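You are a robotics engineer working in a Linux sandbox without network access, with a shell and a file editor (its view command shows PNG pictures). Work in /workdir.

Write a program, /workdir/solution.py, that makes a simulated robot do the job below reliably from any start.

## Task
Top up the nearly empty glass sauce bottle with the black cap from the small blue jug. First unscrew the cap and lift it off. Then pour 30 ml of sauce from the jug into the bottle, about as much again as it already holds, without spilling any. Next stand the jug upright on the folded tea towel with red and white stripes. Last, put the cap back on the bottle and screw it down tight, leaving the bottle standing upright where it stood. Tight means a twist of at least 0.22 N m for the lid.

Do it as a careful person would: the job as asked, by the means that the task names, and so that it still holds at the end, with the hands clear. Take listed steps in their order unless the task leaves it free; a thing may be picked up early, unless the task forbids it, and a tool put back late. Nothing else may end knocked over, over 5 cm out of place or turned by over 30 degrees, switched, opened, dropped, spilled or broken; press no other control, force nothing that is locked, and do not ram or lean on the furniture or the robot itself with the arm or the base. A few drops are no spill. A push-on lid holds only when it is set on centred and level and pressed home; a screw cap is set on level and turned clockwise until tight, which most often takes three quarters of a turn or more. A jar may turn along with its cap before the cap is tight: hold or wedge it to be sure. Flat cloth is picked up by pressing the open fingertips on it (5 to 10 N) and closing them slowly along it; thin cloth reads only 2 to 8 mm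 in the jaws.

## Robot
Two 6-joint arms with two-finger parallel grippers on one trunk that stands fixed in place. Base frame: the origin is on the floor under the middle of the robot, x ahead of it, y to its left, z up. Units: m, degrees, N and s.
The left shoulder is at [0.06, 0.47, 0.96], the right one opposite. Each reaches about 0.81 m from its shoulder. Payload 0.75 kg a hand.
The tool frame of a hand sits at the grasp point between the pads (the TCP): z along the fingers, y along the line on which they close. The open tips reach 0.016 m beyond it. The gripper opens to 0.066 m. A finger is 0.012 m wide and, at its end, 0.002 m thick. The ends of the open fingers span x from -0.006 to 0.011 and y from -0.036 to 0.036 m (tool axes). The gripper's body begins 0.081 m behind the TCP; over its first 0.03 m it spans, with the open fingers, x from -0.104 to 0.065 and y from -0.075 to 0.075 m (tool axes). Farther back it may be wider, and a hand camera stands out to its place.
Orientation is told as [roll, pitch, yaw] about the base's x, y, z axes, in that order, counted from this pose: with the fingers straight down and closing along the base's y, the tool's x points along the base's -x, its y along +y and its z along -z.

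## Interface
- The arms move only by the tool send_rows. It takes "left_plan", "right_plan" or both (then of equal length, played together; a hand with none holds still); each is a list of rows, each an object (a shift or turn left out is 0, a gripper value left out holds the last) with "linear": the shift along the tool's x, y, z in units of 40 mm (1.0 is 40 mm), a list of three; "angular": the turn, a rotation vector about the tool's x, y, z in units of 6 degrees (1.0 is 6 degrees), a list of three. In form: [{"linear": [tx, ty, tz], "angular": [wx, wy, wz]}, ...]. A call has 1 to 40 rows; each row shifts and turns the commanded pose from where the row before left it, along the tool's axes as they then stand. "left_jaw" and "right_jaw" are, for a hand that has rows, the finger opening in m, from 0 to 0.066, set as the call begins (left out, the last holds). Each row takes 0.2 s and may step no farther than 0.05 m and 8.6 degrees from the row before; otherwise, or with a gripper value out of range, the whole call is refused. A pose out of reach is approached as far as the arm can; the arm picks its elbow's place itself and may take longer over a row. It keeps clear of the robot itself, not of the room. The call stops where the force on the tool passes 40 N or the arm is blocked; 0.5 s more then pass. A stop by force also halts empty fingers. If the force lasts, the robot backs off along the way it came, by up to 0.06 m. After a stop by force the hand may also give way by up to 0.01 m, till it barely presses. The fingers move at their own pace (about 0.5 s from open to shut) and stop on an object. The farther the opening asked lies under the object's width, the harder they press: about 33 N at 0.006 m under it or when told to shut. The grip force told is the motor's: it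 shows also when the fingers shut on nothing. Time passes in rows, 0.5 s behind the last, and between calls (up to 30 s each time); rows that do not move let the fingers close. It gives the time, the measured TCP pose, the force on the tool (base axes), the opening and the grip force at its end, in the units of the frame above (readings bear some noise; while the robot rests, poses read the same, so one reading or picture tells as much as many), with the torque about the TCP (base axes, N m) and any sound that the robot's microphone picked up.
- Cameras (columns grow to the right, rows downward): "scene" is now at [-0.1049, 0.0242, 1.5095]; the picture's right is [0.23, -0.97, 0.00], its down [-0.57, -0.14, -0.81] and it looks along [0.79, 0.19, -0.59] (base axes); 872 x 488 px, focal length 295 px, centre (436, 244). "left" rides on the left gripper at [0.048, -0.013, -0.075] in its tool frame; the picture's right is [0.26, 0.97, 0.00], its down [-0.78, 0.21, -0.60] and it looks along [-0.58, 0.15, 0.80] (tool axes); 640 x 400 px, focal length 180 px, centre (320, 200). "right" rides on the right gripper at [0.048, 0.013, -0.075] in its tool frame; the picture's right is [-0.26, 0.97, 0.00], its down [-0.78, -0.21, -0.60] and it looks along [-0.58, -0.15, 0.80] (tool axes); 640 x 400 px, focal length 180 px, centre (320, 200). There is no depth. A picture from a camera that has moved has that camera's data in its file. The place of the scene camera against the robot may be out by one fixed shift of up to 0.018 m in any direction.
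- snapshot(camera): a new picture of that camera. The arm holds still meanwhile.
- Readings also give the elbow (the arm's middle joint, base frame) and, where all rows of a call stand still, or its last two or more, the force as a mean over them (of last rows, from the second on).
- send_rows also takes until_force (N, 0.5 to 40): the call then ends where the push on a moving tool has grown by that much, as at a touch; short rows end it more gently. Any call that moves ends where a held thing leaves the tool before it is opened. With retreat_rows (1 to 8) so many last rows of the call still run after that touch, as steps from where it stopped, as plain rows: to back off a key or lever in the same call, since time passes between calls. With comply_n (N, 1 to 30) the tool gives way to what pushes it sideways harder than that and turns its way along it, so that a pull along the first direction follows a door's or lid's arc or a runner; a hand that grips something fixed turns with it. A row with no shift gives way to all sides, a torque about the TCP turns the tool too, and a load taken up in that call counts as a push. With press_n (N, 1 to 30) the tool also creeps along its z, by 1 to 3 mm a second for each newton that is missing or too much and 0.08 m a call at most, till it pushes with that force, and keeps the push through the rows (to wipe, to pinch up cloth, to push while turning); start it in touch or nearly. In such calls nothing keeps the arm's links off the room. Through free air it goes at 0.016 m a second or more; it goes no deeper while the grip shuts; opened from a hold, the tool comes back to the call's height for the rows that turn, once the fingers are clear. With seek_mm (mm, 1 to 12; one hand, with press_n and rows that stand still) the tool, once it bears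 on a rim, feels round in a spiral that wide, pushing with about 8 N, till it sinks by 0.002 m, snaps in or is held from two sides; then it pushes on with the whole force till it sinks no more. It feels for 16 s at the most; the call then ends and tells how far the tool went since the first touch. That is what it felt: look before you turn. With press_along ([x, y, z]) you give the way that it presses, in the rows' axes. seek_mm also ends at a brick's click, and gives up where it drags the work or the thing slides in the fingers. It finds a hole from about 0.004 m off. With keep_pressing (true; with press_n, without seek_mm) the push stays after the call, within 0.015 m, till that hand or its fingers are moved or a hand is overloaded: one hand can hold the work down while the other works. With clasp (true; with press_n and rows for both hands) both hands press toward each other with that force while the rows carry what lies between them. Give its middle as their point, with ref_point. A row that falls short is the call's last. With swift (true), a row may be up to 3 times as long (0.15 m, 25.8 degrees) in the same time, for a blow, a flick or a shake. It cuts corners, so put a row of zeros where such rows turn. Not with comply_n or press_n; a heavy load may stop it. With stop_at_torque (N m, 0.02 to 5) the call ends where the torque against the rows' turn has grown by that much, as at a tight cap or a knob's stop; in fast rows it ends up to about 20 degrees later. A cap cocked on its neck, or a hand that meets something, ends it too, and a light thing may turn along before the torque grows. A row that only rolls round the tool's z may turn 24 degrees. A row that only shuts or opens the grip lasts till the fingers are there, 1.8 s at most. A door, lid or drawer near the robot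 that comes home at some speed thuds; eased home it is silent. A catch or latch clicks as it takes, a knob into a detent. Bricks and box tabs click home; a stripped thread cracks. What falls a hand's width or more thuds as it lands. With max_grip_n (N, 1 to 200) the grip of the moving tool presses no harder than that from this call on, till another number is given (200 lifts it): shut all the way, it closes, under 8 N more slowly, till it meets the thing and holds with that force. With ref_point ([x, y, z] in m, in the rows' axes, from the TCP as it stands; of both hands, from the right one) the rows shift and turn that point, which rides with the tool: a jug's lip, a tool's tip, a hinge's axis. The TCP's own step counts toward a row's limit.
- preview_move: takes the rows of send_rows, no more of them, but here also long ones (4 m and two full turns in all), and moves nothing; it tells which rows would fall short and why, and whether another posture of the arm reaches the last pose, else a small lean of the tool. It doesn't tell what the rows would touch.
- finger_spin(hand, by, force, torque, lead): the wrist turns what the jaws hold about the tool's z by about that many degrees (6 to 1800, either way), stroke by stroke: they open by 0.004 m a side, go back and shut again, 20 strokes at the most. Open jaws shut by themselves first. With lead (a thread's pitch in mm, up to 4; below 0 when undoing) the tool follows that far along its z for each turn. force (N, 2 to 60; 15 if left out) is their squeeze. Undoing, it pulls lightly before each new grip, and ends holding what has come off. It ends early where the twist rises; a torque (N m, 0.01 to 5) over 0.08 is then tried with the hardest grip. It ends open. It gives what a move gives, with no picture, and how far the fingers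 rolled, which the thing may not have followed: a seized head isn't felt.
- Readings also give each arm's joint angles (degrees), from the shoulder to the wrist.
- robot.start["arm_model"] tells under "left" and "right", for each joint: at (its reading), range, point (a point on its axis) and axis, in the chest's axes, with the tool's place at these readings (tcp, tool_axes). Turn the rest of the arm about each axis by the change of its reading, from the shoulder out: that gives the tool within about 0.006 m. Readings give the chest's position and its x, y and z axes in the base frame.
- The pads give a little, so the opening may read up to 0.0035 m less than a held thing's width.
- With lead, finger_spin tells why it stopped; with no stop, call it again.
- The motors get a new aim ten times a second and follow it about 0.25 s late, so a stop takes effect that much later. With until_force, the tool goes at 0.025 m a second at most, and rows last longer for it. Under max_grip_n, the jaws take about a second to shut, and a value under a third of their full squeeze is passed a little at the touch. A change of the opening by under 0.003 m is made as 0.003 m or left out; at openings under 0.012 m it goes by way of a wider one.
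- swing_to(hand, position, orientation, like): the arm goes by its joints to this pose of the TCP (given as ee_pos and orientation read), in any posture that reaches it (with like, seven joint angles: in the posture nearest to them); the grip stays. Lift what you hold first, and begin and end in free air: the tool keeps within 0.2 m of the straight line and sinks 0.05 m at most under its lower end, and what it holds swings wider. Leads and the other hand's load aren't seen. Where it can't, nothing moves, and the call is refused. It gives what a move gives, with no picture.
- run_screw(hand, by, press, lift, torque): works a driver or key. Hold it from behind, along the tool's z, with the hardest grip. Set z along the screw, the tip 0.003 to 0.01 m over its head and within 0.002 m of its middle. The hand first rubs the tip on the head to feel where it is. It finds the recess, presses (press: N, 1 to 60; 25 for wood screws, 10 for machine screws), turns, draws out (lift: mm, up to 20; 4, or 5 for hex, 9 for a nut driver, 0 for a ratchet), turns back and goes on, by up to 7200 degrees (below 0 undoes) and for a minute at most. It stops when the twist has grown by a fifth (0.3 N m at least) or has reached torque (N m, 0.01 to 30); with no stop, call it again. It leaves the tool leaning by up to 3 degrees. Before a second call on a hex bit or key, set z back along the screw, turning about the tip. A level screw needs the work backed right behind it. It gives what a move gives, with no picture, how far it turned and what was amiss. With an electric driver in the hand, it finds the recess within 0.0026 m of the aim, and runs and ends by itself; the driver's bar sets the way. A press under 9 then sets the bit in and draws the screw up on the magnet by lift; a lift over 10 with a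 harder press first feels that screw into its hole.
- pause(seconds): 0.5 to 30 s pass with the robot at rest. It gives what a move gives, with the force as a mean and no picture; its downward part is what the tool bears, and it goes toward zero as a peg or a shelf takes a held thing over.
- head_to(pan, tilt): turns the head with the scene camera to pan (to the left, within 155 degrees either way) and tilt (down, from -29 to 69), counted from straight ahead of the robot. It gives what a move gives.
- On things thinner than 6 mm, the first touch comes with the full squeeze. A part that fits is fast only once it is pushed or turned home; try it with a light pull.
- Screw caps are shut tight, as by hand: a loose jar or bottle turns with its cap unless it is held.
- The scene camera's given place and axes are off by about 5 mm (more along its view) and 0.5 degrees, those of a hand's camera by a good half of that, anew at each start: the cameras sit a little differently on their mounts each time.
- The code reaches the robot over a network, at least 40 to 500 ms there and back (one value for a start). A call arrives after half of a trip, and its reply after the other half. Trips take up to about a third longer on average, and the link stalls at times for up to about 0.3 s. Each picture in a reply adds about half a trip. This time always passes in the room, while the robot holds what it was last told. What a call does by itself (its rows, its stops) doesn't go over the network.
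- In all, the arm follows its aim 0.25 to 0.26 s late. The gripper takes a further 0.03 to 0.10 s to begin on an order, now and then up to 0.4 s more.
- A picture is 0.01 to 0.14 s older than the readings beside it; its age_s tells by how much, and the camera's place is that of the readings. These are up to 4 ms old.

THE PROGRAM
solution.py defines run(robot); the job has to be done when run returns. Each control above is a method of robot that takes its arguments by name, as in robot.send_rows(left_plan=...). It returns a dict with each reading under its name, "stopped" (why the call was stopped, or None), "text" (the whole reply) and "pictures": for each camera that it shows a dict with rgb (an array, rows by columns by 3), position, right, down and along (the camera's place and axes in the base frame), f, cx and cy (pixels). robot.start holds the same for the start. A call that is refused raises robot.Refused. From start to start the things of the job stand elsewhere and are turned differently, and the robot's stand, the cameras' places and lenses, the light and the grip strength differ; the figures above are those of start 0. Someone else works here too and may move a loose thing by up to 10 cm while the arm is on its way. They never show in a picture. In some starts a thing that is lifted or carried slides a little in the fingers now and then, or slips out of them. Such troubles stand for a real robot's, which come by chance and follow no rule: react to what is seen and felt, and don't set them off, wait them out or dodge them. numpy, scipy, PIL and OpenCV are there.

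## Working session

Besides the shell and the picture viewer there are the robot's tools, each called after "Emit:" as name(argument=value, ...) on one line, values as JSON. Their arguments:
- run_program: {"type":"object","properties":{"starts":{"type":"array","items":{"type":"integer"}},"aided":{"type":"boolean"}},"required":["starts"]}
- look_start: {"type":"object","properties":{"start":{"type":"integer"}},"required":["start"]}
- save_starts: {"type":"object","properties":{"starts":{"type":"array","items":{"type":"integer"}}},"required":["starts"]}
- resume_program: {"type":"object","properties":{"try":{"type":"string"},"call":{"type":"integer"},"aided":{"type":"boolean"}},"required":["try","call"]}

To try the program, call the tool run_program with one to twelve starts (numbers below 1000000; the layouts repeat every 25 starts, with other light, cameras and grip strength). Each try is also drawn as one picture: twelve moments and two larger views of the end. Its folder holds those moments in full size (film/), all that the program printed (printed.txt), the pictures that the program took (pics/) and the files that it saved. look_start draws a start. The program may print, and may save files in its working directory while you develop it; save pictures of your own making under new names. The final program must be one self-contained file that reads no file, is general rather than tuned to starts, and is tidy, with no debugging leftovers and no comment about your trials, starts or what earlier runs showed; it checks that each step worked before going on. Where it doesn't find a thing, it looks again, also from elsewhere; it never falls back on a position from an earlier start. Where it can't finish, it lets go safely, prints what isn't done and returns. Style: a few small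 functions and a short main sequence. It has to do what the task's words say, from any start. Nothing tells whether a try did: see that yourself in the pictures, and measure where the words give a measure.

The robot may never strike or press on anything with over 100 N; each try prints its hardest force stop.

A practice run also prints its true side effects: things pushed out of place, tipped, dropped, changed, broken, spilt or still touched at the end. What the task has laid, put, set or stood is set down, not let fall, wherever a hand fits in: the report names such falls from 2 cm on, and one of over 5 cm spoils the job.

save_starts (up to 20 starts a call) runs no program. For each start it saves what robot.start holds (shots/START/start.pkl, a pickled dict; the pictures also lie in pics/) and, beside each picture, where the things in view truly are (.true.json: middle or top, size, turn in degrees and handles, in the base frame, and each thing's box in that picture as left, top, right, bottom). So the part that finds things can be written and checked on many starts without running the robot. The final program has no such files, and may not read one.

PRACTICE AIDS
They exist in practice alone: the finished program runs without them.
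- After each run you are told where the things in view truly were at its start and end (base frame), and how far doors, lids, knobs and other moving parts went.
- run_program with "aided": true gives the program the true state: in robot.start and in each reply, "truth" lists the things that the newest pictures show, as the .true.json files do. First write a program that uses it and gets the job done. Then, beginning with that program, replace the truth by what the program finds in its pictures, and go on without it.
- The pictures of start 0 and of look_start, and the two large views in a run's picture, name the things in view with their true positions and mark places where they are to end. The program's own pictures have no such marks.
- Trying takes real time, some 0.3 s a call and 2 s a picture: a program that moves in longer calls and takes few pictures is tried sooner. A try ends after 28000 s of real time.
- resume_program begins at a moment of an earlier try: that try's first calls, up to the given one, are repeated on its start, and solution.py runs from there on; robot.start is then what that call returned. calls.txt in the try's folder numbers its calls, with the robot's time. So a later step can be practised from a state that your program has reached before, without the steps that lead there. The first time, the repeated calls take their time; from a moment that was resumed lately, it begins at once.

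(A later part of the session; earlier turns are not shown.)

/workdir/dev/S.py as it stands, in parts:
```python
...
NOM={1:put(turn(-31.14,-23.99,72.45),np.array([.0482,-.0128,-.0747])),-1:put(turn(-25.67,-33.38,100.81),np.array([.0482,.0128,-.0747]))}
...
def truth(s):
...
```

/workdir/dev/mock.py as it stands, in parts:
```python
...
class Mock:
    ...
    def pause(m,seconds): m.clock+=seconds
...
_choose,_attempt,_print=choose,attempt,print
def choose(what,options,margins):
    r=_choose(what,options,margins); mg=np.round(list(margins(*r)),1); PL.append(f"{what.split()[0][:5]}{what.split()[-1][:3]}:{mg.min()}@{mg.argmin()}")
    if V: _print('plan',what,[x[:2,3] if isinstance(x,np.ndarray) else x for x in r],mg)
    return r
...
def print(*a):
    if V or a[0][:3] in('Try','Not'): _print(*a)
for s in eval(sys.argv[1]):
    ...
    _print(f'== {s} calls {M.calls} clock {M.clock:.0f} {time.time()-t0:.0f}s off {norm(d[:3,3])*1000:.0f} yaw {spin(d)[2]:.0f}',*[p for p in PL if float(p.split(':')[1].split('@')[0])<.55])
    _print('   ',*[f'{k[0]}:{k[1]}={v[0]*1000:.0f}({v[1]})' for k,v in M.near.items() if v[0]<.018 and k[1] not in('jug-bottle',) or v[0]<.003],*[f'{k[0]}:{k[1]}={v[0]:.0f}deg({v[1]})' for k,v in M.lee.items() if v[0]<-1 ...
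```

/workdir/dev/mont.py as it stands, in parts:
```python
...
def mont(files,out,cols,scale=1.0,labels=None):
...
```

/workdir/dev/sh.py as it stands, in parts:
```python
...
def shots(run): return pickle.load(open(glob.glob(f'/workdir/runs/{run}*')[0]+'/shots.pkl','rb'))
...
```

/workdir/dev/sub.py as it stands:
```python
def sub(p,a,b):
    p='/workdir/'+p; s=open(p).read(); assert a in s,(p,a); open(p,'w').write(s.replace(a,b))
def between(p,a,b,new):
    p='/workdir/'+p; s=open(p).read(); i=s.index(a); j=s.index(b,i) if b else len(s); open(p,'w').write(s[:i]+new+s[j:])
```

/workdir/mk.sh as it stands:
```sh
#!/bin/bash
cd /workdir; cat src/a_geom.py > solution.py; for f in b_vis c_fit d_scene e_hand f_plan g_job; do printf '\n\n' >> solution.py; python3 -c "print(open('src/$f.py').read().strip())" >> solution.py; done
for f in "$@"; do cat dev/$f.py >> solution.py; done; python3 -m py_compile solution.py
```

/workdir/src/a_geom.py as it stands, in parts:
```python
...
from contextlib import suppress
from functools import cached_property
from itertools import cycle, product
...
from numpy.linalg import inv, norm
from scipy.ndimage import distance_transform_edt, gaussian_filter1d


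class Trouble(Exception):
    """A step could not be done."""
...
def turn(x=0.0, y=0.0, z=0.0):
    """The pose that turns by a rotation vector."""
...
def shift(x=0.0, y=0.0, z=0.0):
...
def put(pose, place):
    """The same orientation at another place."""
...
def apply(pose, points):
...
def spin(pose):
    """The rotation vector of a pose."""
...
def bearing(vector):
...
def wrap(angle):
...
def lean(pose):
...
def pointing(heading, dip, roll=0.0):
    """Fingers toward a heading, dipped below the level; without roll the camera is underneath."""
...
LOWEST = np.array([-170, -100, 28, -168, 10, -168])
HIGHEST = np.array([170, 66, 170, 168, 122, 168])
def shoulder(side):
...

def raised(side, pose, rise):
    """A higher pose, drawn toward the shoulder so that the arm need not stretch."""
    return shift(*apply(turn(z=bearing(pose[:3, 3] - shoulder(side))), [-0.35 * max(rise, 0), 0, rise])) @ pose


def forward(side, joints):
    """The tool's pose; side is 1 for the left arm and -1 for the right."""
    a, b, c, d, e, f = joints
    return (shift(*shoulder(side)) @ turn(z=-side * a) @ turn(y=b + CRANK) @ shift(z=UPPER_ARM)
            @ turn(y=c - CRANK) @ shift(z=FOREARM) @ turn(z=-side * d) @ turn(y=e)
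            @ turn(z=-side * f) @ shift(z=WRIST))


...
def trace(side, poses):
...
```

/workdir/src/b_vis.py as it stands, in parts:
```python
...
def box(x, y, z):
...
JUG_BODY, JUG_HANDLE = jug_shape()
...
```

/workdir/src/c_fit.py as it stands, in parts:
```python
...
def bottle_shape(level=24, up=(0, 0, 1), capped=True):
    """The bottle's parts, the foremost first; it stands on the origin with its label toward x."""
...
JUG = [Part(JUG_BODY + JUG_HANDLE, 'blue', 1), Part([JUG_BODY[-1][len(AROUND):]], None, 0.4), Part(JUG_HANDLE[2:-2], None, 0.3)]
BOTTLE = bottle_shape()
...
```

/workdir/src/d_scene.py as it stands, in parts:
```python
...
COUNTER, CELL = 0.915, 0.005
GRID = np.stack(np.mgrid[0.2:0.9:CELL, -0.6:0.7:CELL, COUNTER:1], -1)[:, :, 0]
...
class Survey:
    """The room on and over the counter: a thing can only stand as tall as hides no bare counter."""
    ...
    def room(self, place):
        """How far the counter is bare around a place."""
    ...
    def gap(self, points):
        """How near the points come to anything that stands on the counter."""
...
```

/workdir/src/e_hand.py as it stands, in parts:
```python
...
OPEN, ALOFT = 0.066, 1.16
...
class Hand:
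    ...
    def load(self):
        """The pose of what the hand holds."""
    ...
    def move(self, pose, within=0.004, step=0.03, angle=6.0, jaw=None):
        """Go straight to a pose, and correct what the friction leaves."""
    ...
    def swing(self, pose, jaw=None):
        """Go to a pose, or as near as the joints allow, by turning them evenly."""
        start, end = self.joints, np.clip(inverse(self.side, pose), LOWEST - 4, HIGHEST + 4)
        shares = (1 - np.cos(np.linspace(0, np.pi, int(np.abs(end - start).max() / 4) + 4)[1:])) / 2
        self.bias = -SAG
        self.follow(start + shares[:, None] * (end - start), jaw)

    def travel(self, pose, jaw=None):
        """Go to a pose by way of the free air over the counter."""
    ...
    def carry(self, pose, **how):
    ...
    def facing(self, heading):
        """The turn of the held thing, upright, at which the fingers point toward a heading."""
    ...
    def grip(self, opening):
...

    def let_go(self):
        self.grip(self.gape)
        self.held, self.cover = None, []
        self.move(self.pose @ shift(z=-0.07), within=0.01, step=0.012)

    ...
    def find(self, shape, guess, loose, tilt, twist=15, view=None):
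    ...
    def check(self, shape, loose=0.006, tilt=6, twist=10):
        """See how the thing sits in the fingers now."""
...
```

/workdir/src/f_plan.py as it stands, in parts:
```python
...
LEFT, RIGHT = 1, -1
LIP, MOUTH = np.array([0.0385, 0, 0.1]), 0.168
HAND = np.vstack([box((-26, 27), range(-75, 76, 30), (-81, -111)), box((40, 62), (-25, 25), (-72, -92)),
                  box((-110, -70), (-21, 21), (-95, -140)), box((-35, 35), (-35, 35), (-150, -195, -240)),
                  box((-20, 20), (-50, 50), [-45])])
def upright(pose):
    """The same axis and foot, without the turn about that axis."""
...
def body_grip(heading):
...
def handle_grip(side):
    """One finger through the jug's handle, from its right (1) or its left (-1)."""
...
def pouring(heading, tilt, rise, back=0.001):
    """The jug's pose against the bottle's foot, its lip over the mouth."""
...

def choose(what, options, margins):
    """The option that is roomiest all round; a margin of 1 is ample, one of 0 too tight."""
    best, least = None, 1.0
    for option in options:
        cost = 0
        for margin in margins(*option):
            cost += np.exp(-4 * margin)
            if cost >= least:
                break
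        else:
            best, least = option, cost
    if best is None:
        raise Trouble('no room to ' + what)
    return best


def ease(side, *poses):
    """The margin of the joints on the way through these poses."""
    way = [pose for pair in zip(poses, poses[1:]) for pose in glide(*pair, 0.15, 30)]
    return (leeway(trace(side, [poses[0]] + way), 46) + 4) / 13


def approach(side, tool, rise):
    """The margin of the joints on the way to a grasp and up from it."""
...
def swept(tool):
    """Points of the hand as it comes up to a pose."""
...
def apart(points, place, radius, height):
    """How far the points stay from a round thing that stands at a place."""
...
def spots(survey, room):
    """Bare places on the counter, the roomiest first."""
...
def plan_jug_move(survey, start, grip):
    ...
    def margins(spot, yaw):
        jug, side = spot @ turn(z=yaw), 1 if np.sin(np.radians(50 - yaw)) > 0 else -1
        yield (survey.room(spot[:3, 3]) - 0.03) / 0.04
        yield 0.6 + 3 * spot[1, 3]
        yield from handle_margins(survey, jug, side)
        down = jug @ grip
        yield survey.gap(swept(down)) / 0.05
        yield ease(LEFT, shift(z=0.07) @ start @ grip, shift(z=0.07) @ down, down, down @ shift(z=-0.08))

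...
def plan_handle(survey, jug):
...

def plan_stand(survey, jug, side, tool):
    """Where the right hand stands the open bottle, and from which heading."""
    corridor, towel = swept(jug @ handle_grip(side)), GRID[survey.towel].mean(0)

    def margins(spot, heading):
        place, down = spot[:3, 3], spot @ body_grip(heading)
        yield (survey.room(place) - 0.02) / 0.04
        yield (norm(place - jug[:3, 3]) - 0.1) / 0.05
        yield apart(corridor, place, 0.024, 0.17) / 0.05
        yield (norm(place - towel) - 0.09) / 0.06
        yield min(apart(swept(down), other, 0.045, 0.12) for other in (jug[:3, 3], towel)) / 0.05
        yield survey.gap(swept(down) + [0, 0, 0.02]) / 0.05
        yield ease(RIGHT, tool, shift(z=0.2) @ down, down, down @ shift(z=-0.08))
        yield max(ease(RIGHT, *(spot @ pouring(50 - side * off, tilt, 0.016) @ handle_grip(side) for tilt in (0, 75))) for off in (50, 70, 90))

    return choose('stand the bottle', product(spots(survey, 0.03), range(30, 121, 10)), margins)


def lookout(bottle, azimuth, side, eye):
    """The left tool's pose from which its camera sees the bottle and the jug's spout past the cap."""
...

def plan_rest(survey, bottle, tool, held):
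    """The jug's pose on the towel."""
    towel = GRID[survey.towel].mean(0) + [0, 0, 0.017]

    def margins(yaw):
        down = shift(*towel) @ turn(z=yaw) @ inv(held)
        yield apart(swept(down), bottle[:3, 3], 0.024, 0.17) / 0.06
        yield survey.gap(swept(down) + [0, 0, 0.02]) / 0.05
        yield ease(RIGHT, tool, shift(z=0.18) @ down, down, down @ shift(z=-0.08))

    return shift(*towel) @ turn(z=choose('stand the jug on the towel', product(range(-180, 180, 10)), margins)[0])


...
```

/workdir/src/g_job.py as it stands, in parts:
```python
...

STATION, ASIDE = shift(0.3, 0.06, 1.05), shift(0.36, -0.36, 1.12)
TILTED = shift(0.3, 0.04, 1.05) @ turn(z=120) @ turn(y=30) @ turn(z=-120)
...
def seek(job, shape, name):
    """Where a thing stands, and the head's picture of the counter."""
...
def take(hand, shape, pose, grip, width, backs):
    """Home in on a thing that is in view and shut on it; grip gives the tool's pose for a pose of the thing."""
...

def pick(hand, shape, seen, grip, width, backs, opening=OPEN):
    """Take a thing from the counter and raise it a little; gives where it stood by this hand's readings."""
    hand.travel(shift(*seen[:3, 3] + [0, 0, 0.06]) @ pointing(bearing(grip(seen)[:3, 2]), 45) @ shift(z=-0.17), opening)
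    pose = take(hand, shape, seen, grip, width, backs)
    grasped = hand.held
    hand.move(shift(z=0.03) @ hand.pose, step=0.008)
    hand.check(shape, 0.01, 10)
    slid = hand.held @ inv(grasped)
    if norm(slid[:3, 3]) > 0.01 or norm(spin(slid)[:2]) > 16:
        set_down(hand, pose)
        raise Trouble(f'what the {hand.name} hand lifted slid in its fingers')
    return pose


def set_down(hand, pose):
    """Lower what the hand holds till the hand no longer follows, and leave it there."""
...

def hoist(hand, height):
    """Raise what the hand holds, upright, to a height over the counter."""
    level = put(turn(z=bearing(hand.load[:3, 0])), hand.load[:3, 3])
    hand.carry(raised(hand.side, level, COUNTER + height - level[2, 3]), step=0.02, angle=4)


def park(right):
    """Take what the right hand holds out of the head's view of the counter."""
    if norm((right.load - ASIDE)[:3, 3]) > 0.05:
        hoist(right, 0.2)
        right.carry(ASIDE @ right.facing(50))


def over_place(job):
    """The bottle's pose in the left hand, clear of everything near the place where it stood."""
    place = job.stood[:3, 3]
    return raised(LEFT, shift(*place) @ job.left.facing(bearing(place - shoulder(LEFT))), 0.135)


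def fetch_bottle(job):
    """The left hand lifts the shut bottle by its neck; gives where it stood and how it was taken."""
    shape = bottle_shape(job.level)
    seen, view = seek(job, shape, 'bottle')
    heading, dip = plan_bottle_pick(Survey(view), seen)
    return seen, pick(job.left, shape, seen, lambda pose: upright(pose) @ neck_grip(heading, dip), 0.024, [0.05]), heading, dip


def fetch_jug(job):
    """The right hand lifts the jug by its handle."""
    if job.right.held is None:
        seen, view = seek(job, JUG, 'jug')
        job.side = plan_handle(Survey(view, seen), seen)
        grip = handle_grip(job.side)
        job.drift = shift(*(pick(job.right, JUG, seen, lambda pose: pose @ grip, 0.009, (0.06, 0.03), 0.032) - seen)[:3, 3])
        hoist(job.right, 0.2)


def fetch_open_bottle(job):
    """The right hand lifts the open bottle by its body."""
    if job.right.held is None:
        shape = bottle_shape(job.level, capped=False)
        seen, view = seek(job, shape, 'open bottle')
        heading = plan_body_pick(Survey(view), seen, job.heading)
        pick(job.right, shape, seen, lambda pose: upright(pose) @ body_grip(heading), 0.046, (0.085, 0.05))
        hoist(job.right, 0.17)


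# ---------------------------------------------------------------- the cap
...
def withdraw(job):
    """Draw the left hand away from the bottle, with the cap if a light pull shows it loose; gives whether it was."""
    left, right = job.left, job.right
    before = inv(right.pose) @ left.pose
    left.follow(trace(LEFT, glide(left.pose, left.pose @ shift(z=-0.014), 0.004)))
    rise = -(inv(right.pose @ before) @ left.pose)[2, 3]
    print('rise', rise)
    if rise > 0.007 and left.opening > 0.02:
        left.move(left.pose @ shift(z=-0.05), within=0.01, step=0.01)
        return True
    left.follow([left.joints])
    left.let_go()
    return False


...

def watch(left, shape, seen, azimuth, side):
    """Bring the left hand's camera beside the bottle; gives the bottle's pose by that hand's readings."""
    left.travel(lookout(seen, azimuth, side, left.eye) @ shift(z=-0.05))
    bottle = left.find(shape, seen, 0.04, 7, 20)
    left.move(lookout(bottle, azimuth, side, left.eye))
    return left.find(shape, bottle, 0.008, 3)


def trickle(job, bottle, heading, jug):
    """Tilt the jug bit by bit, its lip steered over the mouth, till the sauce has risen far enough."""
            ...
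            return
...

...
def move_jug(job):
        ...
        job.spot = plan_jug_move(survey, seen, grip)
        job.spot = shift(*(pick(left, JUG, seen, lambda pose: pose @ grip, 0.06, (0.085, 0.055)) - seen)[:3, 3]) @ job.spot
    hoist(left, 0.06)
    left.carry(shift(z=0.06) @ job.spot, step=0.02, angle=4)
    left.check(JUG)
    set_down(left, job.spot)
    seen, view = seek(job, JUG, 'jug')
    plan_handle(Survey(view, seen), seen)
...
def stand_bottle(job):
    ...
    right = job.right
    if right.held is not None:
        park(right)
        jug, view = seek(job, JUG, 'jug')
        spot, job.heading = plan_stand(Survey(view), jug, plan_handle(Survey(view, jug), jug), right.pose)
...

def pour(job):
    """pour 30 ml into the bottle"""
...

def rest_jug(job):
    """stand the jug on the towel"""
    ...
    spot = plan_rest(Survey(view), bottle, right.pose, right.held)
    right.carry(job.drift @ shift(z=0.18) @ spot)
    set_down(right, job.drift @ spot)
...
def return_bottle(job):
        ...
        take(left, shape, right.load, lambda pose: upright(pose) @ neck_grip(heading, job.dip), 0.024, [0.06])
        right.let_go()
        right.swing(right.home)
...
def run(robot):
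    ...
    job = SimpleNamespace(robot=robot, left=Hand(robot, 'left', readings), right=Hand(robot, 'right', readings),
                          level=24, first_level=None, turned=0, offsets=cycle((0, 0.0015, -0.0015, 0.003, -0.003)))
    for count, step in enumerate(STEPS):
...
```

```bash
cd /workdir; ls runs/014_start12/pics | tail -8; ls runs/015_start12/pics | tail; cat dev/vz.py dev/vr.py
```

```text
072_left.json
072_left.png
075_left.json
075_left.png
076_scene.json
076_scene.png
077_right.json
077_right.png
091_right.json
091_right.png
from lib0 import *
from mont import mont
from PIL import Image
import glob
def load(f):
    d=json.load(open(f[:-4]+'.json')); d={k:(np.array(v) if isinstance(v,list) else v) for k,v in d.items()}
    d['rgb']=np.array(Image.open(f).convert('RGB')); return d
def proj(c,P):
    P=np.asarray(P)-c['position']; z=P@c['along']
    return np.stack([c['cx']+c['f']*(P@c['right'])/z,c['cy']+c['f']*(P@c['down'])/z],-1)
def plane(c,o,u,v,w,h,s=4,gamma=1,grid=True):
    a=(np.arange(w*s)/s-w/2)/1000;b=(h/2-np.arange(h*s)/s)/1000
    P=np.asarray(o)+a[None,:,None]*u+b[:,None,None]*v
    m=(proj(c,P)-.5).astype(np.float32)
    im=cv2.remap(c['rgb'],m[...,0],m[...,1],cv2.INTER_CUBIC)
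    im=(255*(im/255.)**gamma).astype(np.uint8)
    if grid:
        for x in range(-(w//20)*10,w//2+1,10):
            for y in range(-(h//20)*10,h//2+1,10):
                cv2.circle(im,(int((x+w/2)*s),int((h/2-y)*s)),2 if x and y else 3,(0,255,0) if x and y else (255,255,0),-1 if x%50==0 or y%50==0 else 1)
    return Image.fromarray(im)
def side(c,o,w,h,**k):
    d=np.asarray(o)-c['position'];d[2]=0;d=unit(d);return plane(c,o,np.cross(d,[0,0,1.]),np.array([0,0,1.]),w,h,**k)
import pickle,sys,numpy as np
O={};T={}
for f in sys.argv[1:]:
    o,t=pickle.load(open(f,'rb')); O.update(o); T.update(t)
best=np.max([np.max(v,1) for v in O.values()],0)
for k,v in O.items():
    d=best[:,None]-np.array(v); print(k,round(T[k]/d.size,1),'s miss',(d>.02).sum(),(d>.04).sum(),'of',d.size,'mean',d.mean().round(4),np.argwhere(d>.02)[:,0])
```

```bash
cd /workdir; ls runs/014_start12/pics/*.png | tr '\n' ' '; cd dev; python3 - <<'EOF'
from mont import mont
from PIL import Image
import glob
f=sorted(glob.glob('../runs/014_start12/pics/*left.png'))[-2:]
mont([Image.open(x).convert('RGB') for x in f],'/tmp/a.png',2)
EOF
```

```text
runs/014_start12/pics/000_left.png runs/014_start12/pics/000_right.png runs/014_start12/pics/000_scene.png runs/014_start12/pics/004_left.png runs/014_start12/pics/006_left.png runs/014_start12/pics/020_right.png runs/014_start12/pics/023_right.png runs/014_start12/pics/031_right.png runs/014_start12/pics/038_right.png runs/014_start12/pics/041_left.png runs/014_start12/pics/044_left.png runs/014_start12/pics/046_left.png runs/014_start12/pics/053_left.png runs/014_start12/pics/065_right.png runs/014_start12/pics/066_left.png runs/014_start12/pics/071_right.png runs/014_start12/pics/072_left.png runs/014_start12/pics/075_left.png runs/014_start12/pics/076_scene.png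 runs/014_start12/pics/077_right.png 
```

View /tmp/a.png

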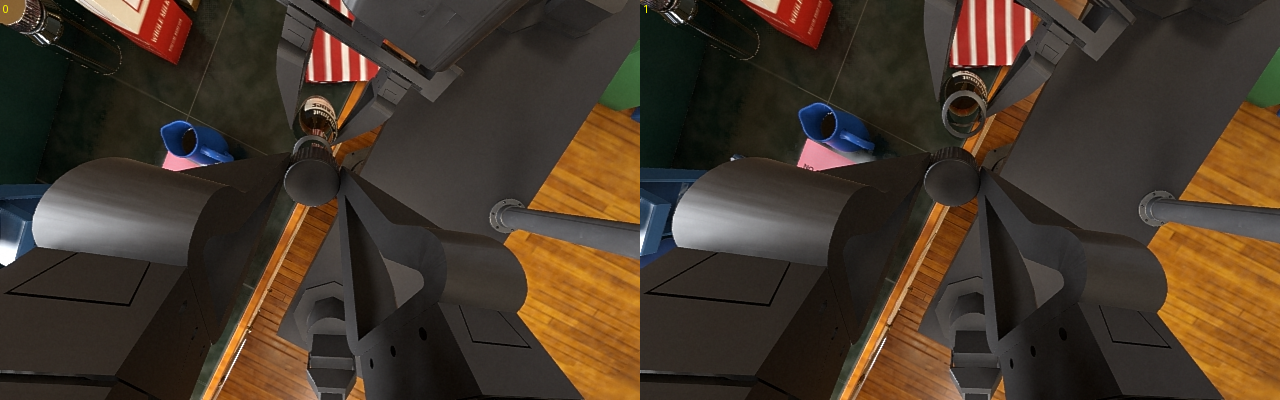

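```bash
cd /workdir/dev; python3 - <<'EOF'
from sh import *
for d in sorted(glob.glob('/workdir/runs/02[3-8]*')):
    S_=pickle.load(open(d+'/shots.pkl','rb')); s=int(d.split('start')[1]); out=[]
    for x in S_[:4]:
        t=[y for y in x['truth'] or [] if y['name']=='cream jug']
        if not t or x['shape'][0][1]!='blue': continue
        t=t[0]; T=shift(*t['centre'][:2],.915)@turn(z=t['yaw']+180)@shift(.018)
        out.append(((x['T']-T)[:3,3]*1000).round().astype(int)); last=spin(x['T']@inv(T)).round()
    if out: print(d[14:],*out,last)
E=[]
for s in range(40):
    try: B,J=pickle.load(open(f'/workdir/shots/{s}/found.pkl','rb'))
    except Exception: continue
    t=truth(s); E.append(np.r_[(B-t['bottle'])[:2,3],(J-t['jug'])[:2,3]]*1000)
E=np.array(E); print(E.mean(0),E.std(0),np.abs(E).max(0))
EOF
```

```text
024_start0 [-19  -7   0] [  2 -12   8] [ 1 -8  6] [ 0 -9  5] [ 0. -1. -2.]
025_start16 [-19   3   0] [  2 -14   1] [-3 -8 -5] [-4 -8 -5] [ 2.  1. -3.]
025_start3 [1 9 0] [-10   2   4] [ 0  3 -2] [ 1  3 -1] [ 1. -1.  1.]
025_start6 [-4  2  0] [-10   5   5] [ 6 -3 16] [ 7 -3 13] [-1. -2. -3.]
026_start16 [-19   3   0] [  2 -14   2] [-2 -9 -5] [-4 -8 -5] [ 2.  1. -3.]
026_start3 [1 9 0] [-9  2  4] [ 1  4 -2] [ 0  4 -1] [ 1. -1.  1.]
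026_start6 [-4  2  0] [-10   5   4] [ 6 -2 16] [ 8 -4 13] [-0. -3. -3.]
027_start0 [-19  -7   0] [  2 -12   8] [ 1 -9  6] [ 0 -8  6] [ 1. -1. -2.]
027_start1 [-15   1   0] [-11   0 -10] [-8 -1 -7] [-7  0 -6] [-3.  2.  2.]
027_start16 [-19   3   0] [10  2  3] [8 0 1] [7 0 1] [ 1. -2.  1.]
027_start2 [-20   5   0] [ 2  6 12] [4 4 7] [3 3 6] [ 1. -1.  3.]
027_start4 [-3 -4  0] [-4 -2 12] [-3  0 10] [-1  1  9] [-2.  2.  1.]
027_start5 [-22  -4   0] [-18 -13  -9] [-11 -10  -3] [-9 -9 -1] [-7.  2.  4.]
027_start8 [-15  12   0] [-9 -2  6] [-4  1  4] [-4  0  3] [ 1. -1. -2.]
027_start9 [-2  8  0] [-11 -11   0] [-8 -8  1] [-6 -6  4] [ -1.  -1. -15.]
028_start11 [6 7 0] [-1 -6  8] [-6 -7  2] [-7 -6  1] [-0.  0. -3.]
028_start21 [-15 -11   0] [-17   4 -18] [-17  17 -20] [-15  16 -18] [ 1.  6. -0.]
028_start22 [-3 -5  0] [  4  15 -13] [ -6   5 -17] [ -6   4 -15] [ 4. -2. -1.]
028_start28 [-7 -2  0] [-7  0  1] [-2  2  1] [-2  2  1] [1. 1. 3.]
028_start3 [1 9 0] [-6 -1  1] [-1  3  0] [-2  2  1] [ 0. -0.  4.]
[-10.7564  -1.5658  -8.0129  -2.2153] [10.4343  7.5284  9.9662  7.6878] [29.5121 15.2351 25.6397 17.1781]
```

```bash
cd /workdir; python3 - <<'EOF'
import sys; sys.path.insert(0,'/workdir/dev')
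from sub import *
sub('src/a_geom.py','from functools import cached_property','from functools import cache, cached_property')
sub('src/a_geom.py','from scipy.ndimage import distance_transform_edt, gaussian_filter1d\n','from scipy.ndimage import distance_transform_edt, gaussian_filter1d\nfrom scipy.spatial.distance import cdist\n')
between('src/a_geom.py','def raised','def forward','''def inward(side, pose, way):
    """The pose drawn level toward the shoulder."""
    return shift(*apply(turn(z=bearing(pose[:3, 3] - shoulder(side))), [-way, 0, 0])) @ pose


def raised(side, pose, rise):
    """A higher pose for which the arm need not stretch."""
    return shift(z=rise) @ inward(side, pose, 0.35 * max(rise, 0))


''')
between('src/e_hand.py','''        start, end = self.joints, np.clip''','        shares','''        near = trace(self.side, [inward(self.side, pose, way) for way in np.arange(0, 0.15, 0.01)])
        start, end = self.joints, np.clip(near[np.argmax(near[:, 2] > 40)], LOWEST - 4, HIGHEST + 4)
''')
sub('src/e_hand.py','def let_go(self):','def let_go(self, back=0.07):')
sub('src/e_hand.py','shift(z=-0.07), within=0.01, step=0.012','shift(z=-back), within=0.01, step=0.015')
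between('src/f_plan.py','def choose','def ease','''def rate(options, margins):
    """The option that is roomiest all round, and its margin; one of 1 is ample, one of 0 too tight."""
    best, least = None, 1.0
    for option in options:
        cost = 0
        for margin in margins(*option):
            cost += np.exp(-4 * margin)
            if cost >= least:
                break
        else:
            best, least = option, cost
    return best, -np.log(least) / 4


def choose(what, options, margins):
    best = rate(options, margins)[0]
    if best is None:
        raise Trouble('no room to ' + what)
    return best


''')
between('src/f_plan.py','def plan_stand','def plan_rest','''def lookout(eye, azimuth, flip, height, askance):
    """The left tool's pose against the bottle's foot, from which its camera sees the bottle past the cap."""
    camera = pointing(azimuth + 180, bearing([0.175, height - 0.12]), 180 * flip) @ turn(x=-askance)
    return put(camera, apply(turn(z=azimuth), [0.175, 0, height])) @ inv(eye)


def pour_choices(survey, bottle, side, eye):
    """The ways to pour, with their margins: where the spout points and from where the left hand watches."""
    def sight(heading, aside, flip, height):
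        return (heading + aside) % 360, flip, height, 24 if (aside > 0) == flip else 39

    @cache
    def pourer(heading):
        ways = [bottle @ pouring(heading, *stage) @ handle_grip(side) for stage in STAGES]
        return min(ease(RIGHT, *ways), survey.gap(apply(ways[1], HAND)) / 0.05)

    @cache
    def watcher(*where):
        tool = bottle @ lookout(eye, *where)
        return min(ease(LEFT, tool @ shift(z=-0.04), tool), survey.gap(swept(tool)) / 0.05 + 0.1)

    def margins(heading, aside, flip, height):
        yield pourer(heading)
        yield 2.5 * abs(np.sin(np.radians(aside))) - 1.2
        yield elbow_room(tuple(eye.flat), side, *sight(0, aside, flip, height))
        yield watcher(*sight(heading, aside, flip, height))

    asides = [sign * angle for angle in (90, 75, 105, 60, 120, 45, 135) for sign in (side, -side)]
    return product(filter(lambda heading: pourer(heading) > 0, range(-180, 180, 15)), asides, (0, 1), (0.17, 0.21)), margins, sight


@cache
def elbow_room(eye, side, *where):
    """The margin between the watching hand and the jug with the hand that pours."""
    watcher = apply(lookout(np.reshape(eye, (4, 4)), *where), np.vstack([HAND, box((-15, 15), (-15, 15), [20])]))
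    pourer = np.vstack([apply(handle_grip(side), HAND), *JUG_BODY[::2], JUG_BODY[-1]])
    return min(cdist(watcher, apply(pouring(0, *stage), pourer)).min() for stage in STAGES) / 0.04 - 0.3


def plan_pour(survey, bottle, side, eye):
    """Which way the spout points, and the left tool's pose against the bottle's foot."""
    def with_label(heading, aside, *rest):
        yield (abs(wrap(heading + aside - bearing(bottle[:3, 0]))) - 60) / 50
        yield from margins(heading, aside, *rest)

    options, margins, sight = pour_choices(survey, upright(bottle), side, eye)
    best = choose('pour', options, with_label)
    return best[0], lookout(eye, *sight(*best))


def plan_stand(survey, jug, side, eye):
    """Where the right hand stands the open bottle, and from which heading."""
    corridor, towel = swept(jug @ handle_grip(side)), GRID[survey.towel].mean(0)
    pourable = cache(lambda *place: rate(*pour_choices(survey, shift(*place), side, eye)[:2])[1])

    def margins(spot, heading):
        place, down = spot[:3, 3], spot @ body_grip(heading)
        yield (survey.room(place) - 0.028) / 0.035
        yield (norm(place - jug[:3, 3]) - 0.09) / 0.05
        yield (apart(corridor, place, 0.024, 0.17) - 0.01) / 0.05
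        yield (norm(place - towel) - 0.09) / 0.06
        yield min(apart(swept(down), other, 0.045, 0.12) for other in (jug[:3, 3], towel)) / 0.05
        yield survey.gap(swept(down) + [0, 0, 0.02]) / 0.05
        yield approach(RIGHT, down, 0.2)
        yield pourable(*place)

    return choose('stand the bottle', product(spots(survey, 0.035), range(20, 121, 10)), margins)


''')
sub('src/f_plan.py',"LIP, MOUTH = np.array([0.0385, 0, 0.1]), 0.168\n","LIP, MOUTH = np.array([0.0385, 0, 0.1]), 0.168\nSTAGES = (-6, 0.14, 0.03), (30, 0.02), (72, 0.013)\n")
sub('src/f_plan.py','ease(LEFT, shift(z=0.07) @ start @ grip, shift(z=0.07) @ down,','ease(LEFT, raised(LEFT, start @ grip, 0.07), shift(z=0.07) @ down,')

G='src/g_job.py'
sub(G,'shift(0.36, -0.36, 1.12)','shift(0.36, -0.36, 1.14)')
between(G,'def pick(','    grasped','''def pick(job, hand, shape, seen, grip, width, backs, opening=OPEN):
    """Take a thing from the counter and raise it a little; gives where it stood by this hand's readings."""
    straight = bearing(seen[:3, 3] - shoulder(hand.side))
    heading = straight + np.clip(wrap(bearing(grip(seen)[:3, 2]) - straight), -30, 30)
    hand.travel(shift(*grip(seen)[:2, 3], COUNTER + 0.09) @ pointing(heading, 40) @ shift(z=-0.17), opening)
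    pose = take(hand, shape, job.drift @ seen, grip, width, backs)
    job.drift = shift(*(pose - seen)[:3, 3])
''')
between(G,'def hoist','def over_place','''def hoist(job, hand, height):
    """Raise what the hand holds, upright, to a height over the counter."""
    level = put(turn(z=bearing(hand.load[:3, 0])), hand.load[:3, 3])
    hand.carry(raised(hand.side, level, COUNTER + job.drift[2, 3] + height - level[2, 3]), step=0.02, angle=4)


def park(job):
    """Take what the right hand holds out of the head's view of the counter."""
    right = job.right
    if norm((right.load - ASIDE)[:3, 3]) > 0.05:
        if right.load[2, 3] < COUNTER + 0.19:
            hoist(job, right, 0.21)
        right.carry(ASIDE @ right.facing(50))


''')
sub(G,'pick(job.left, shape','pick(job, job.left, shape')
sub(G,'''        job.drift = shift(*(pick(job.right, JUG, seen, lambda pose: pose @ grip, 0.009, (0.06, 0.03), 0.032) - seen)[:3, 3])
        hoist(job.right, 0.2)
''','''        pick(job, job.right, JUG, seen, lambda pose: pose @ grip, 0.009, (0.06, 0.03), 0.032)
    park(job)
''')
sub(G,'''pick(job.right, shape, seen, lambda pose: upright(pose) @ body_grip(heading), 0.046, (0.085, 0.05))
        hoist(job.right, 0.17)''','''pick(job, job.right, shape, seen, lambda pose: upright(pose) @ body_grip(heading), 0.046, (0.085, 0.05))
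        hoist(job, job.right, 0.16)''')
between(G,'def watch','def trickle','''def watch(job, shape, seen, tool):
    """Bring the left hand's camera beside the bottle; gives the bottle's pose by that hand's readings."""
    left = job.left
    left.travel(upright(job.drift @ seen) @ tool @ shift(z=-0.04))
    bottle = left.find(shape, job.drift @ seen, 0.04, 7, 20)
    left.move(upright(bottle) @ tool)
    return left.find(shape, bottle, 0.008, 3)


''')
sub(G,'''        job.spot = shift(*(pick(left, JUG, seen, lambda pose: pose @ grip, 0.06, (0.085, 0.055)) - seen)[:3, 3]) @ job.spot
    hoist(left, 0.06)
    left.carry(shift(z=0.06) @ job.spot, step=0.02, angle=4)
    left.check(JUG)
    set_down(left, job.spot)
''','''        pick(job, left, JUG, seen, lambda pose: pose @ grip, 0.06, (0.085, 0.055))
    hoist(job, left, 0.06)
    left.carry(shift(z=0.06) @ job.drift @ job.spot, step=0.02, angle=4)
    left.check(JUG)
    set_down(left, job.drift @ job.spot)
''')
between(G,'        park(right)\n        jug, view','def pour(','''        park(job)
        jug, view = seek(job, JUG, 'jug')
        spot, job.heading = plan_stand(Survey(view), jug, plan_handle(Survey(view, jug), jug), job.left.eye)
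        right.carry(raised(RIGHT, job.drift @ spot @ right.facing(job.heading), 0.2))
        right.check(bottle_shape(job.level, capped=False))
        set_down(right, job.drift @ spot @ right.facing(job.heading))


''')
between(G,'    if right.held is not None:\n        park(right)\n    seen','def rest_jug','''    fetch_jug(job)
    seen, view = seek(job, shape, 'open bottle')
    heading, tool = plan_pour(Survey(view), seen, job.side, left.eye)
    base = upright(job.drift @ seen)
    try:
        bottle = watch(job, shape, seen, tool)
        right.carry(base @ pouring(heading, *STAGES[0]))
        right.carry(base @ pouring(heading, 18, 0.075, 0.03))
        trickle(job, bottle, heading, shift(*(bottle - base)[:3, 3]) @ right.load)
    finally:
        if right.held is not None and lean(right.load) > 12:
            if lean(right.load) > 40:
                right.carry(right.load @ shift(*LIP) @ turn(y=-16) @ shift(0, 0, 0.005) @ shift(*-LIP), within=0.01, angle=4)
                job.robot.pause(seconds=1)
            right.carry(base @ pouring(heading, *STAGES[0]))
            park(job)
        left.travel(left.home)


''')
sub(G,'    fetch_jug(job)\n    park(right)\n','    fetch_jug(job)\n')
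sub(G,'right.carry(job.drift @ shift(z=0.18) @ spot)','right.carry(raised(RIGHT, job.drift @ spot, 0.19))')
sub(G,'level=24, first','drift=np.eye(4), level=24, first')
sub(G,'''        left.let_go()
        left.swing(left.home)
    right.check(BOTTLE''','''        left.let_go(0.1)
        left.swing(left.home)
    right.check(BOTTLE''')
sub(G,'right.let_go()','right.let_go(0.1)')
sub('src/f_plan.py','ease(RIGHT, tool, shift(z=0.18) @ down, down, down @ shift(z=-0.08))','ease(RIGHT, tool, raised(RIGHT, down, 0.19), down, down @ shift(z=-0.08))')
sub('dev/mock.py',"if V or a[0][:3] in('Try','Not'): _print(*a)","if V or a[0][:3]=='Try' and a[0] not in PL0: _print(*a); PL0.append(a[0])")
sub('dev/mock.py',"PL=[];","PL=[]; PL0=[];")
sub('dev/mock.py',"    if V: _print('plan'","    if what=='pour': PL.append(f'{r}:0@')\n    if V: _print('plan'")
sub('dev/mock.py',"if v[0]<.018 and k[1] not in('jug-bottle',)","if v[0]<.018 and k[1] not in('jug-bottle','lfing-R')")
EOF
cat > mock.sh <<'EOF'
export OMP_NUM_THREADS=1 OPENBLAS_NUM_THREADS=1; cd /workdir; R=${1:-"range(25)"}; (python3 dev/mock.py "list($R)[::2]" > /tmp/m0 2>&1 & python3 dev/mock.py "list($R)[1::2]" > /tmp/m1 2>&1; wait); cat /tmp/m0 /tmp/m1 | grep -v '^ *$' | sed -E 's/calls [0-9]+ clock [0-9]+//; s/(trickle|fetch_[a-z_]*)\///g'
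EOF
chmod +x mock.sh; ./mock.sh
```

```text
== 0  23s off 0 yaw 0 (0, 105, 0, 0.17):0@
Trying to put the cap back on and screw it tight: the right arm cannot go that way.
== 2  18s off 235 yaw -56 (0, 90, 0, 0.21):0@
== 4  21s off 0 yaw 0 standbot:0.5@7 pourpou:0.3@0 (0, 90, 1, 0.21):0@
Trying to put the cap back on and screw it tight: the right arm cannot go that way.
== 6  13s off 406 yaw -5 standbot:0.3@0 pourpou:0.2@0 (165, -105, 1, 0.17):0@
    stand_bottle:bottle-towel=17(set_down65) screw_on:bottle-towel=17(pick/take/grip129) pour:l6=-2deg(travel/swing104)
== 8  17s off 0 yaw 0 standbot:0.1@2 takehan:0.1@0 (15, 120, 0, 0.21):0@
    pour:R-bottle=1(pick/take/move76)
Trying to put the cap back on and screw it tight: the right arm cannot go that way.
== 10  16s off 391 yaw -45 takebot:0.1@1 takejug:0.3@2 movejug:0.5@1 (15, 90, 1, 0.21):0@
    lift_bottle:L-crusher=1(pick/take/move3)
== 12  21s off 0 yaw 0 takejug:0.4@2 (-15, 120, 0, 0.21):0@
== 14  19s off 0 yaw 20 standbot:0.4@7 (0, 105, 0, 0.17):0@
    stand_bottle:bottle-towel=11(set_down65) screw_on:bottle-towel=11(pick/take/grip127)
== 16  15s off 0 yaw -10 takebot:0.4@1 takejug:0.3@2 standbot:0.5@7 (-15, 135, 0, 0.21):0@ takebot:0.3@1
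Trying to put the cap back on and screw it tight: the right arm cannot go that way.
== 18  15s off 189 yaw -55 takejug:0.5@2 pourpou:0.3@4 (0, 75, 1, 0.17):0@
    move_jug:jug-stamp=18(carry/move25) screw_on:R-jug=1(pick/move130)
== 20  18s off 0 yaw 0 takejug:0.3@2 (15, 120, 0, 0.21):0@
== 22  15s off 0 yaw 0 standbot:0.5@0 (-180, -90, 1, 0.17):0@
    stand_bottle:bottle-towel=11(set_down65) screw_on:bottle-towel=11(pick/take/grip131) pour:l6=-4deg(watch/travel/swing84)
== 24  21s off 0 yaw 0 takejug:0.4@2 standbot:0.5@0 (0, 120, 0, 0.17):0@
Trying to stand the open bottle near the jug: no room to stand the bottle.
== 1  10s off 555 yaw -135
Trying to pour 30 ml into the bottle: no room to pour.
== 3  11s off 252 yaw -25
    pour:rfing-towel=11(pick/take/move78) move_jug:l5=-3deg(set_down/travel/swing40)
Trying to stand the open bottle near the jug: no room to stand the bottle.
== 5  12s off 610 yaw -135 takejug:0.4@2
== 7  16s off 0 yaw 0 standbot:0.2@4 (-30, 120, 0, 0.21):0@
    screw_on:r5=-7deg(seat_cap/offer/carry/move131)
Trying to stand the open bottle near the jug: no room to stand the bottle.
== 9  11s off 487 yaw -45
== 11  21s off 0 yaw 0 (0, 120, 0, 0.21):0@
    pour:jug-towel=15(pick/take/grip79)
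Trying to stand the open bottle near the jug: no room to stand the bottle.
== 13  13s off 550 yaw -121
Trying to pour 30 ml into the bottle: no room to pour.
== 15  11s off 289 yaw -5 standbot:0.3@7
    stand_bottle:bottle-towel=10(set_down65)
Trying to put the cap back on and screw it tight: the right arm cannot go that way.
== 17  13s off 206 yaw -125 takejug:0.5@2 standbot:0.5@0 (15, 75, 1, 0.17):0@
    stand_bottle:bottle-towel=9(set_down65) screw_on:bottle-towel=9(pick/take/grip129) pour:l6=-4deg(travel/swing104)
== 19  19s off 0 yaw 0 standbot:0.4@7 (0, 120, 0, 0.17):0@
== 21  20s off 0 yaw 0 takebot:0.4@1 (0, 105, 0, 0.17):0@
    pour:R-towel=10(pick/take/move78) pour:rfing-towel=12(pick/take/move78)
== 23  18s off 0 yaw 0 standbot:0.5@4 (-15, 120, 0, 0.17):0@ takebot:0.3@1
    screw_on:R-carton=15(pick/move128)
```

```bash
cd /workdir; python3 - <<'EOF'
import sys; sys.path.insert(0,'/workdir/dev')
from sub import *
F='src/f_plan.py'
sub(F,'def lookout(eye, azimuth, flip, height, askance):','def lookout(eye, azimuth, flip, dip, askance):')
sub(F,'bearing([0.175, height - 0.12]), 180 * flip)','dip, 180 * flip)')
sub(F,'[0.175, 0, height]','[0.18, 0, 0.165 + dip / 1000]')
sub(F,'flip, height','flip, dip')
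sub(F,'(0.17, 0.21)','(5, 25, 40)')
EOF
cat > dev/pmap.py <<'EOF'
from S import *
import sys
eye=NOM[1]
class Free:
    def gap(s,p): return 1
for side in (1,-1):
    ys=np.arange(.15,-.36,-.05); print('    ',*[f'{y:14.2f}' for y in ys])
    for x in np.arange(.6,.29,-.05):
        row=[]
        for y in ys:
            b,m=rate(*pour_choices(Free(),shift(x,y,.915),side,eye)[:2]); row.append(f'{m:.1f} {b[1]:4d} {b[2]} {b[3]:2d} ' if b else '      -       ')
        print(f'{x:.2f}',*row)
for side in (1,-1):
  for flip in (0,1): print(side,flip,[ (a,round(elbow_room(tuple(eye.flat),side,a%360,flip,25,24 if (a>0)==flip else 39),1)) for a in (-135,-120,-105,-90,-75,-60,-45,45,60,75,90,105,120,135)])
EOF
cd dev; OMP_NUM_THREADS=1 python3 pmap.py | sed 's/np.float64//g'
```

```text
               0.15           0.10           0.05          -0.00          -0.05          -0.10          -0.15          -0.20          -0.25          -0.30          -0.35
0.60       -              -              -              -              -              -              -              -              -              -              -       
0.55       -              -              -              -        0.5  135 0 25  0.7  120 0  5  0.7  120 0  5  0.4  135 0  5        -              -              -       
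0.50       -              -              -        0.8  120 0  5  1.0  105 0  5  1.0  105 0 25  1.1  105 0  5  1.0  105 0  5  0.2   90 1  5        -              -       
0.45       -              -        0.8  105 0  5  1.1  105 0 40  1.2   90 0 25  1.2   90 0  5  1.2  105 0 25  1.1  105 0  5  0.9  105 0  5        -              -       
0.40       -        0.3   90 0 25  1.2   90 0 25  1.2   90 0  5  1.3   90 0 40  1.3   90 0 40  1.2   90 0  5  1.2   90 0  5  1.0  105 0  5  0.6  105 0  5        -       
0.35       -        1.1   90 0 40  1.2   90 0 40  1.3   90 0 40  1.3   90 0 40  1.3   90 0 40  1.3   90 0 40  1.3   90 0  5  1.2   90 0  5  0.8  120 0 25        -       
0.30 0.3   90 0 40  1.2   90 0 40  1.2   90 0 40  1.3   90 0 40  1.3   90 0 40  1.3   90 0 40  1.3   90 0 40  1.3   90 0 25  1.2   90 0  5  0.9  105 0  5  0.1 -135 1  5 
               0.15           0.10           0.05          -0.00          -0.05          -0.10          -0.15          -0.20          -0.25          -0.30          -0.35
0.60       -              -              -              -              -        0.5   60 0 25  0.6   60 0 25  0.0   45 1  5        -              -              -       
0.55       -              -              -              -        0.7   60 0 25  0.9   60 0 25  0.9   60 0 25  0.7   60 0 25        -              -              -       
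0.50       -              -              -        0.8   60 0 40  0.9   60 0 40  0.9   75 0 40  1.0   75 0 25  1.0   75 0 25  0.5   60 1  5        -              -       
0.45       -              -        0.8  -75 1  5  0.9  -60 1  5  0.9   75 0 40  1.0   75 0 40  1.0   75 0 25  1.0   75 0 25  0.9   75 0 25  0.4  -45 1  5        -       
0.40       -        0.4  -75 1 40  1.1  -75 1 25  1.1  -90 1  5  1.0  -75 1  5  1.0  -75 1  5  1.0   75 0 40  1.0  -75 1  5  1.0  -75 1  5  0.7  -75 1  5        -       
0.35       -        1.0  -75 1 40  1.2  -90 1 25  1.2  -90 1  5  1.1  -90 1  5  1.1  -90 1  5  1.2  -90 1  5  1.2  -90 1  5  1.2  -75 1  5  1.2  -75 1  5        -       
0.30 0.5  -75 1 25  1.2  -90 1 40  1.2  -90 1 25  1.1  -90 1  5  1.1  -90 1  5  1.1  -90 1  5  1.2  -90 1  5  1.3  -90 1  5  1.2  -90 1  5  1.2  -75 1  5  0.8  -75 1  5 
1 0 [(-135, (-0.2)), (-120, (-0.2)), (-105, (-0.0)), (-90, (0.1)), (-75, (0.1)), (-60, (0.5)), (-45, (1.1)), (45, (2.2)), (60, (2.1)), (75, (2.0)), (90, (1.9)), (105, (1.8)), (120, (1.5)), (135, (1.1))]
1 1 [(-135, (-0.0)), (-120, (0.1)), (-105, (0.0)), (-90, (0.9)), (-75, (1.3)), (-60, (1.9)), (-45, (2.2)), (45, (1.6)), (60, (1.5)), (75, (1.2)), (90, (0.8)), (105, (0.4)), (120, (-0.0)), (135, (-0.0))]
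-1 0 [(-135, (-0.2)), (-120, (0.0)), (-105, (0.4)), (-90, (0.8)), (-75, (1.2)), (-60, (1.5)), (-45, (1.6)), (45, (2.0)), (60, (1.6)), (75, (1.3)), (90, (0.4)), (105, (0.2)), (120, (0.0)), (135, (-0.1))]
-1 1 [(-135, (1.2)), (-120, (1.6)), (-105, (1.8)), (-90, (1.9)), (-75, (2.0)), (-60, (2.1)), (-45, (2.2)), (45, (1.0)), (60, (0.6)), (75, (0.2)), (90, (0.1)), (105, (-0.1)), (120, (-0.1)), (135, (-0.2))]
```

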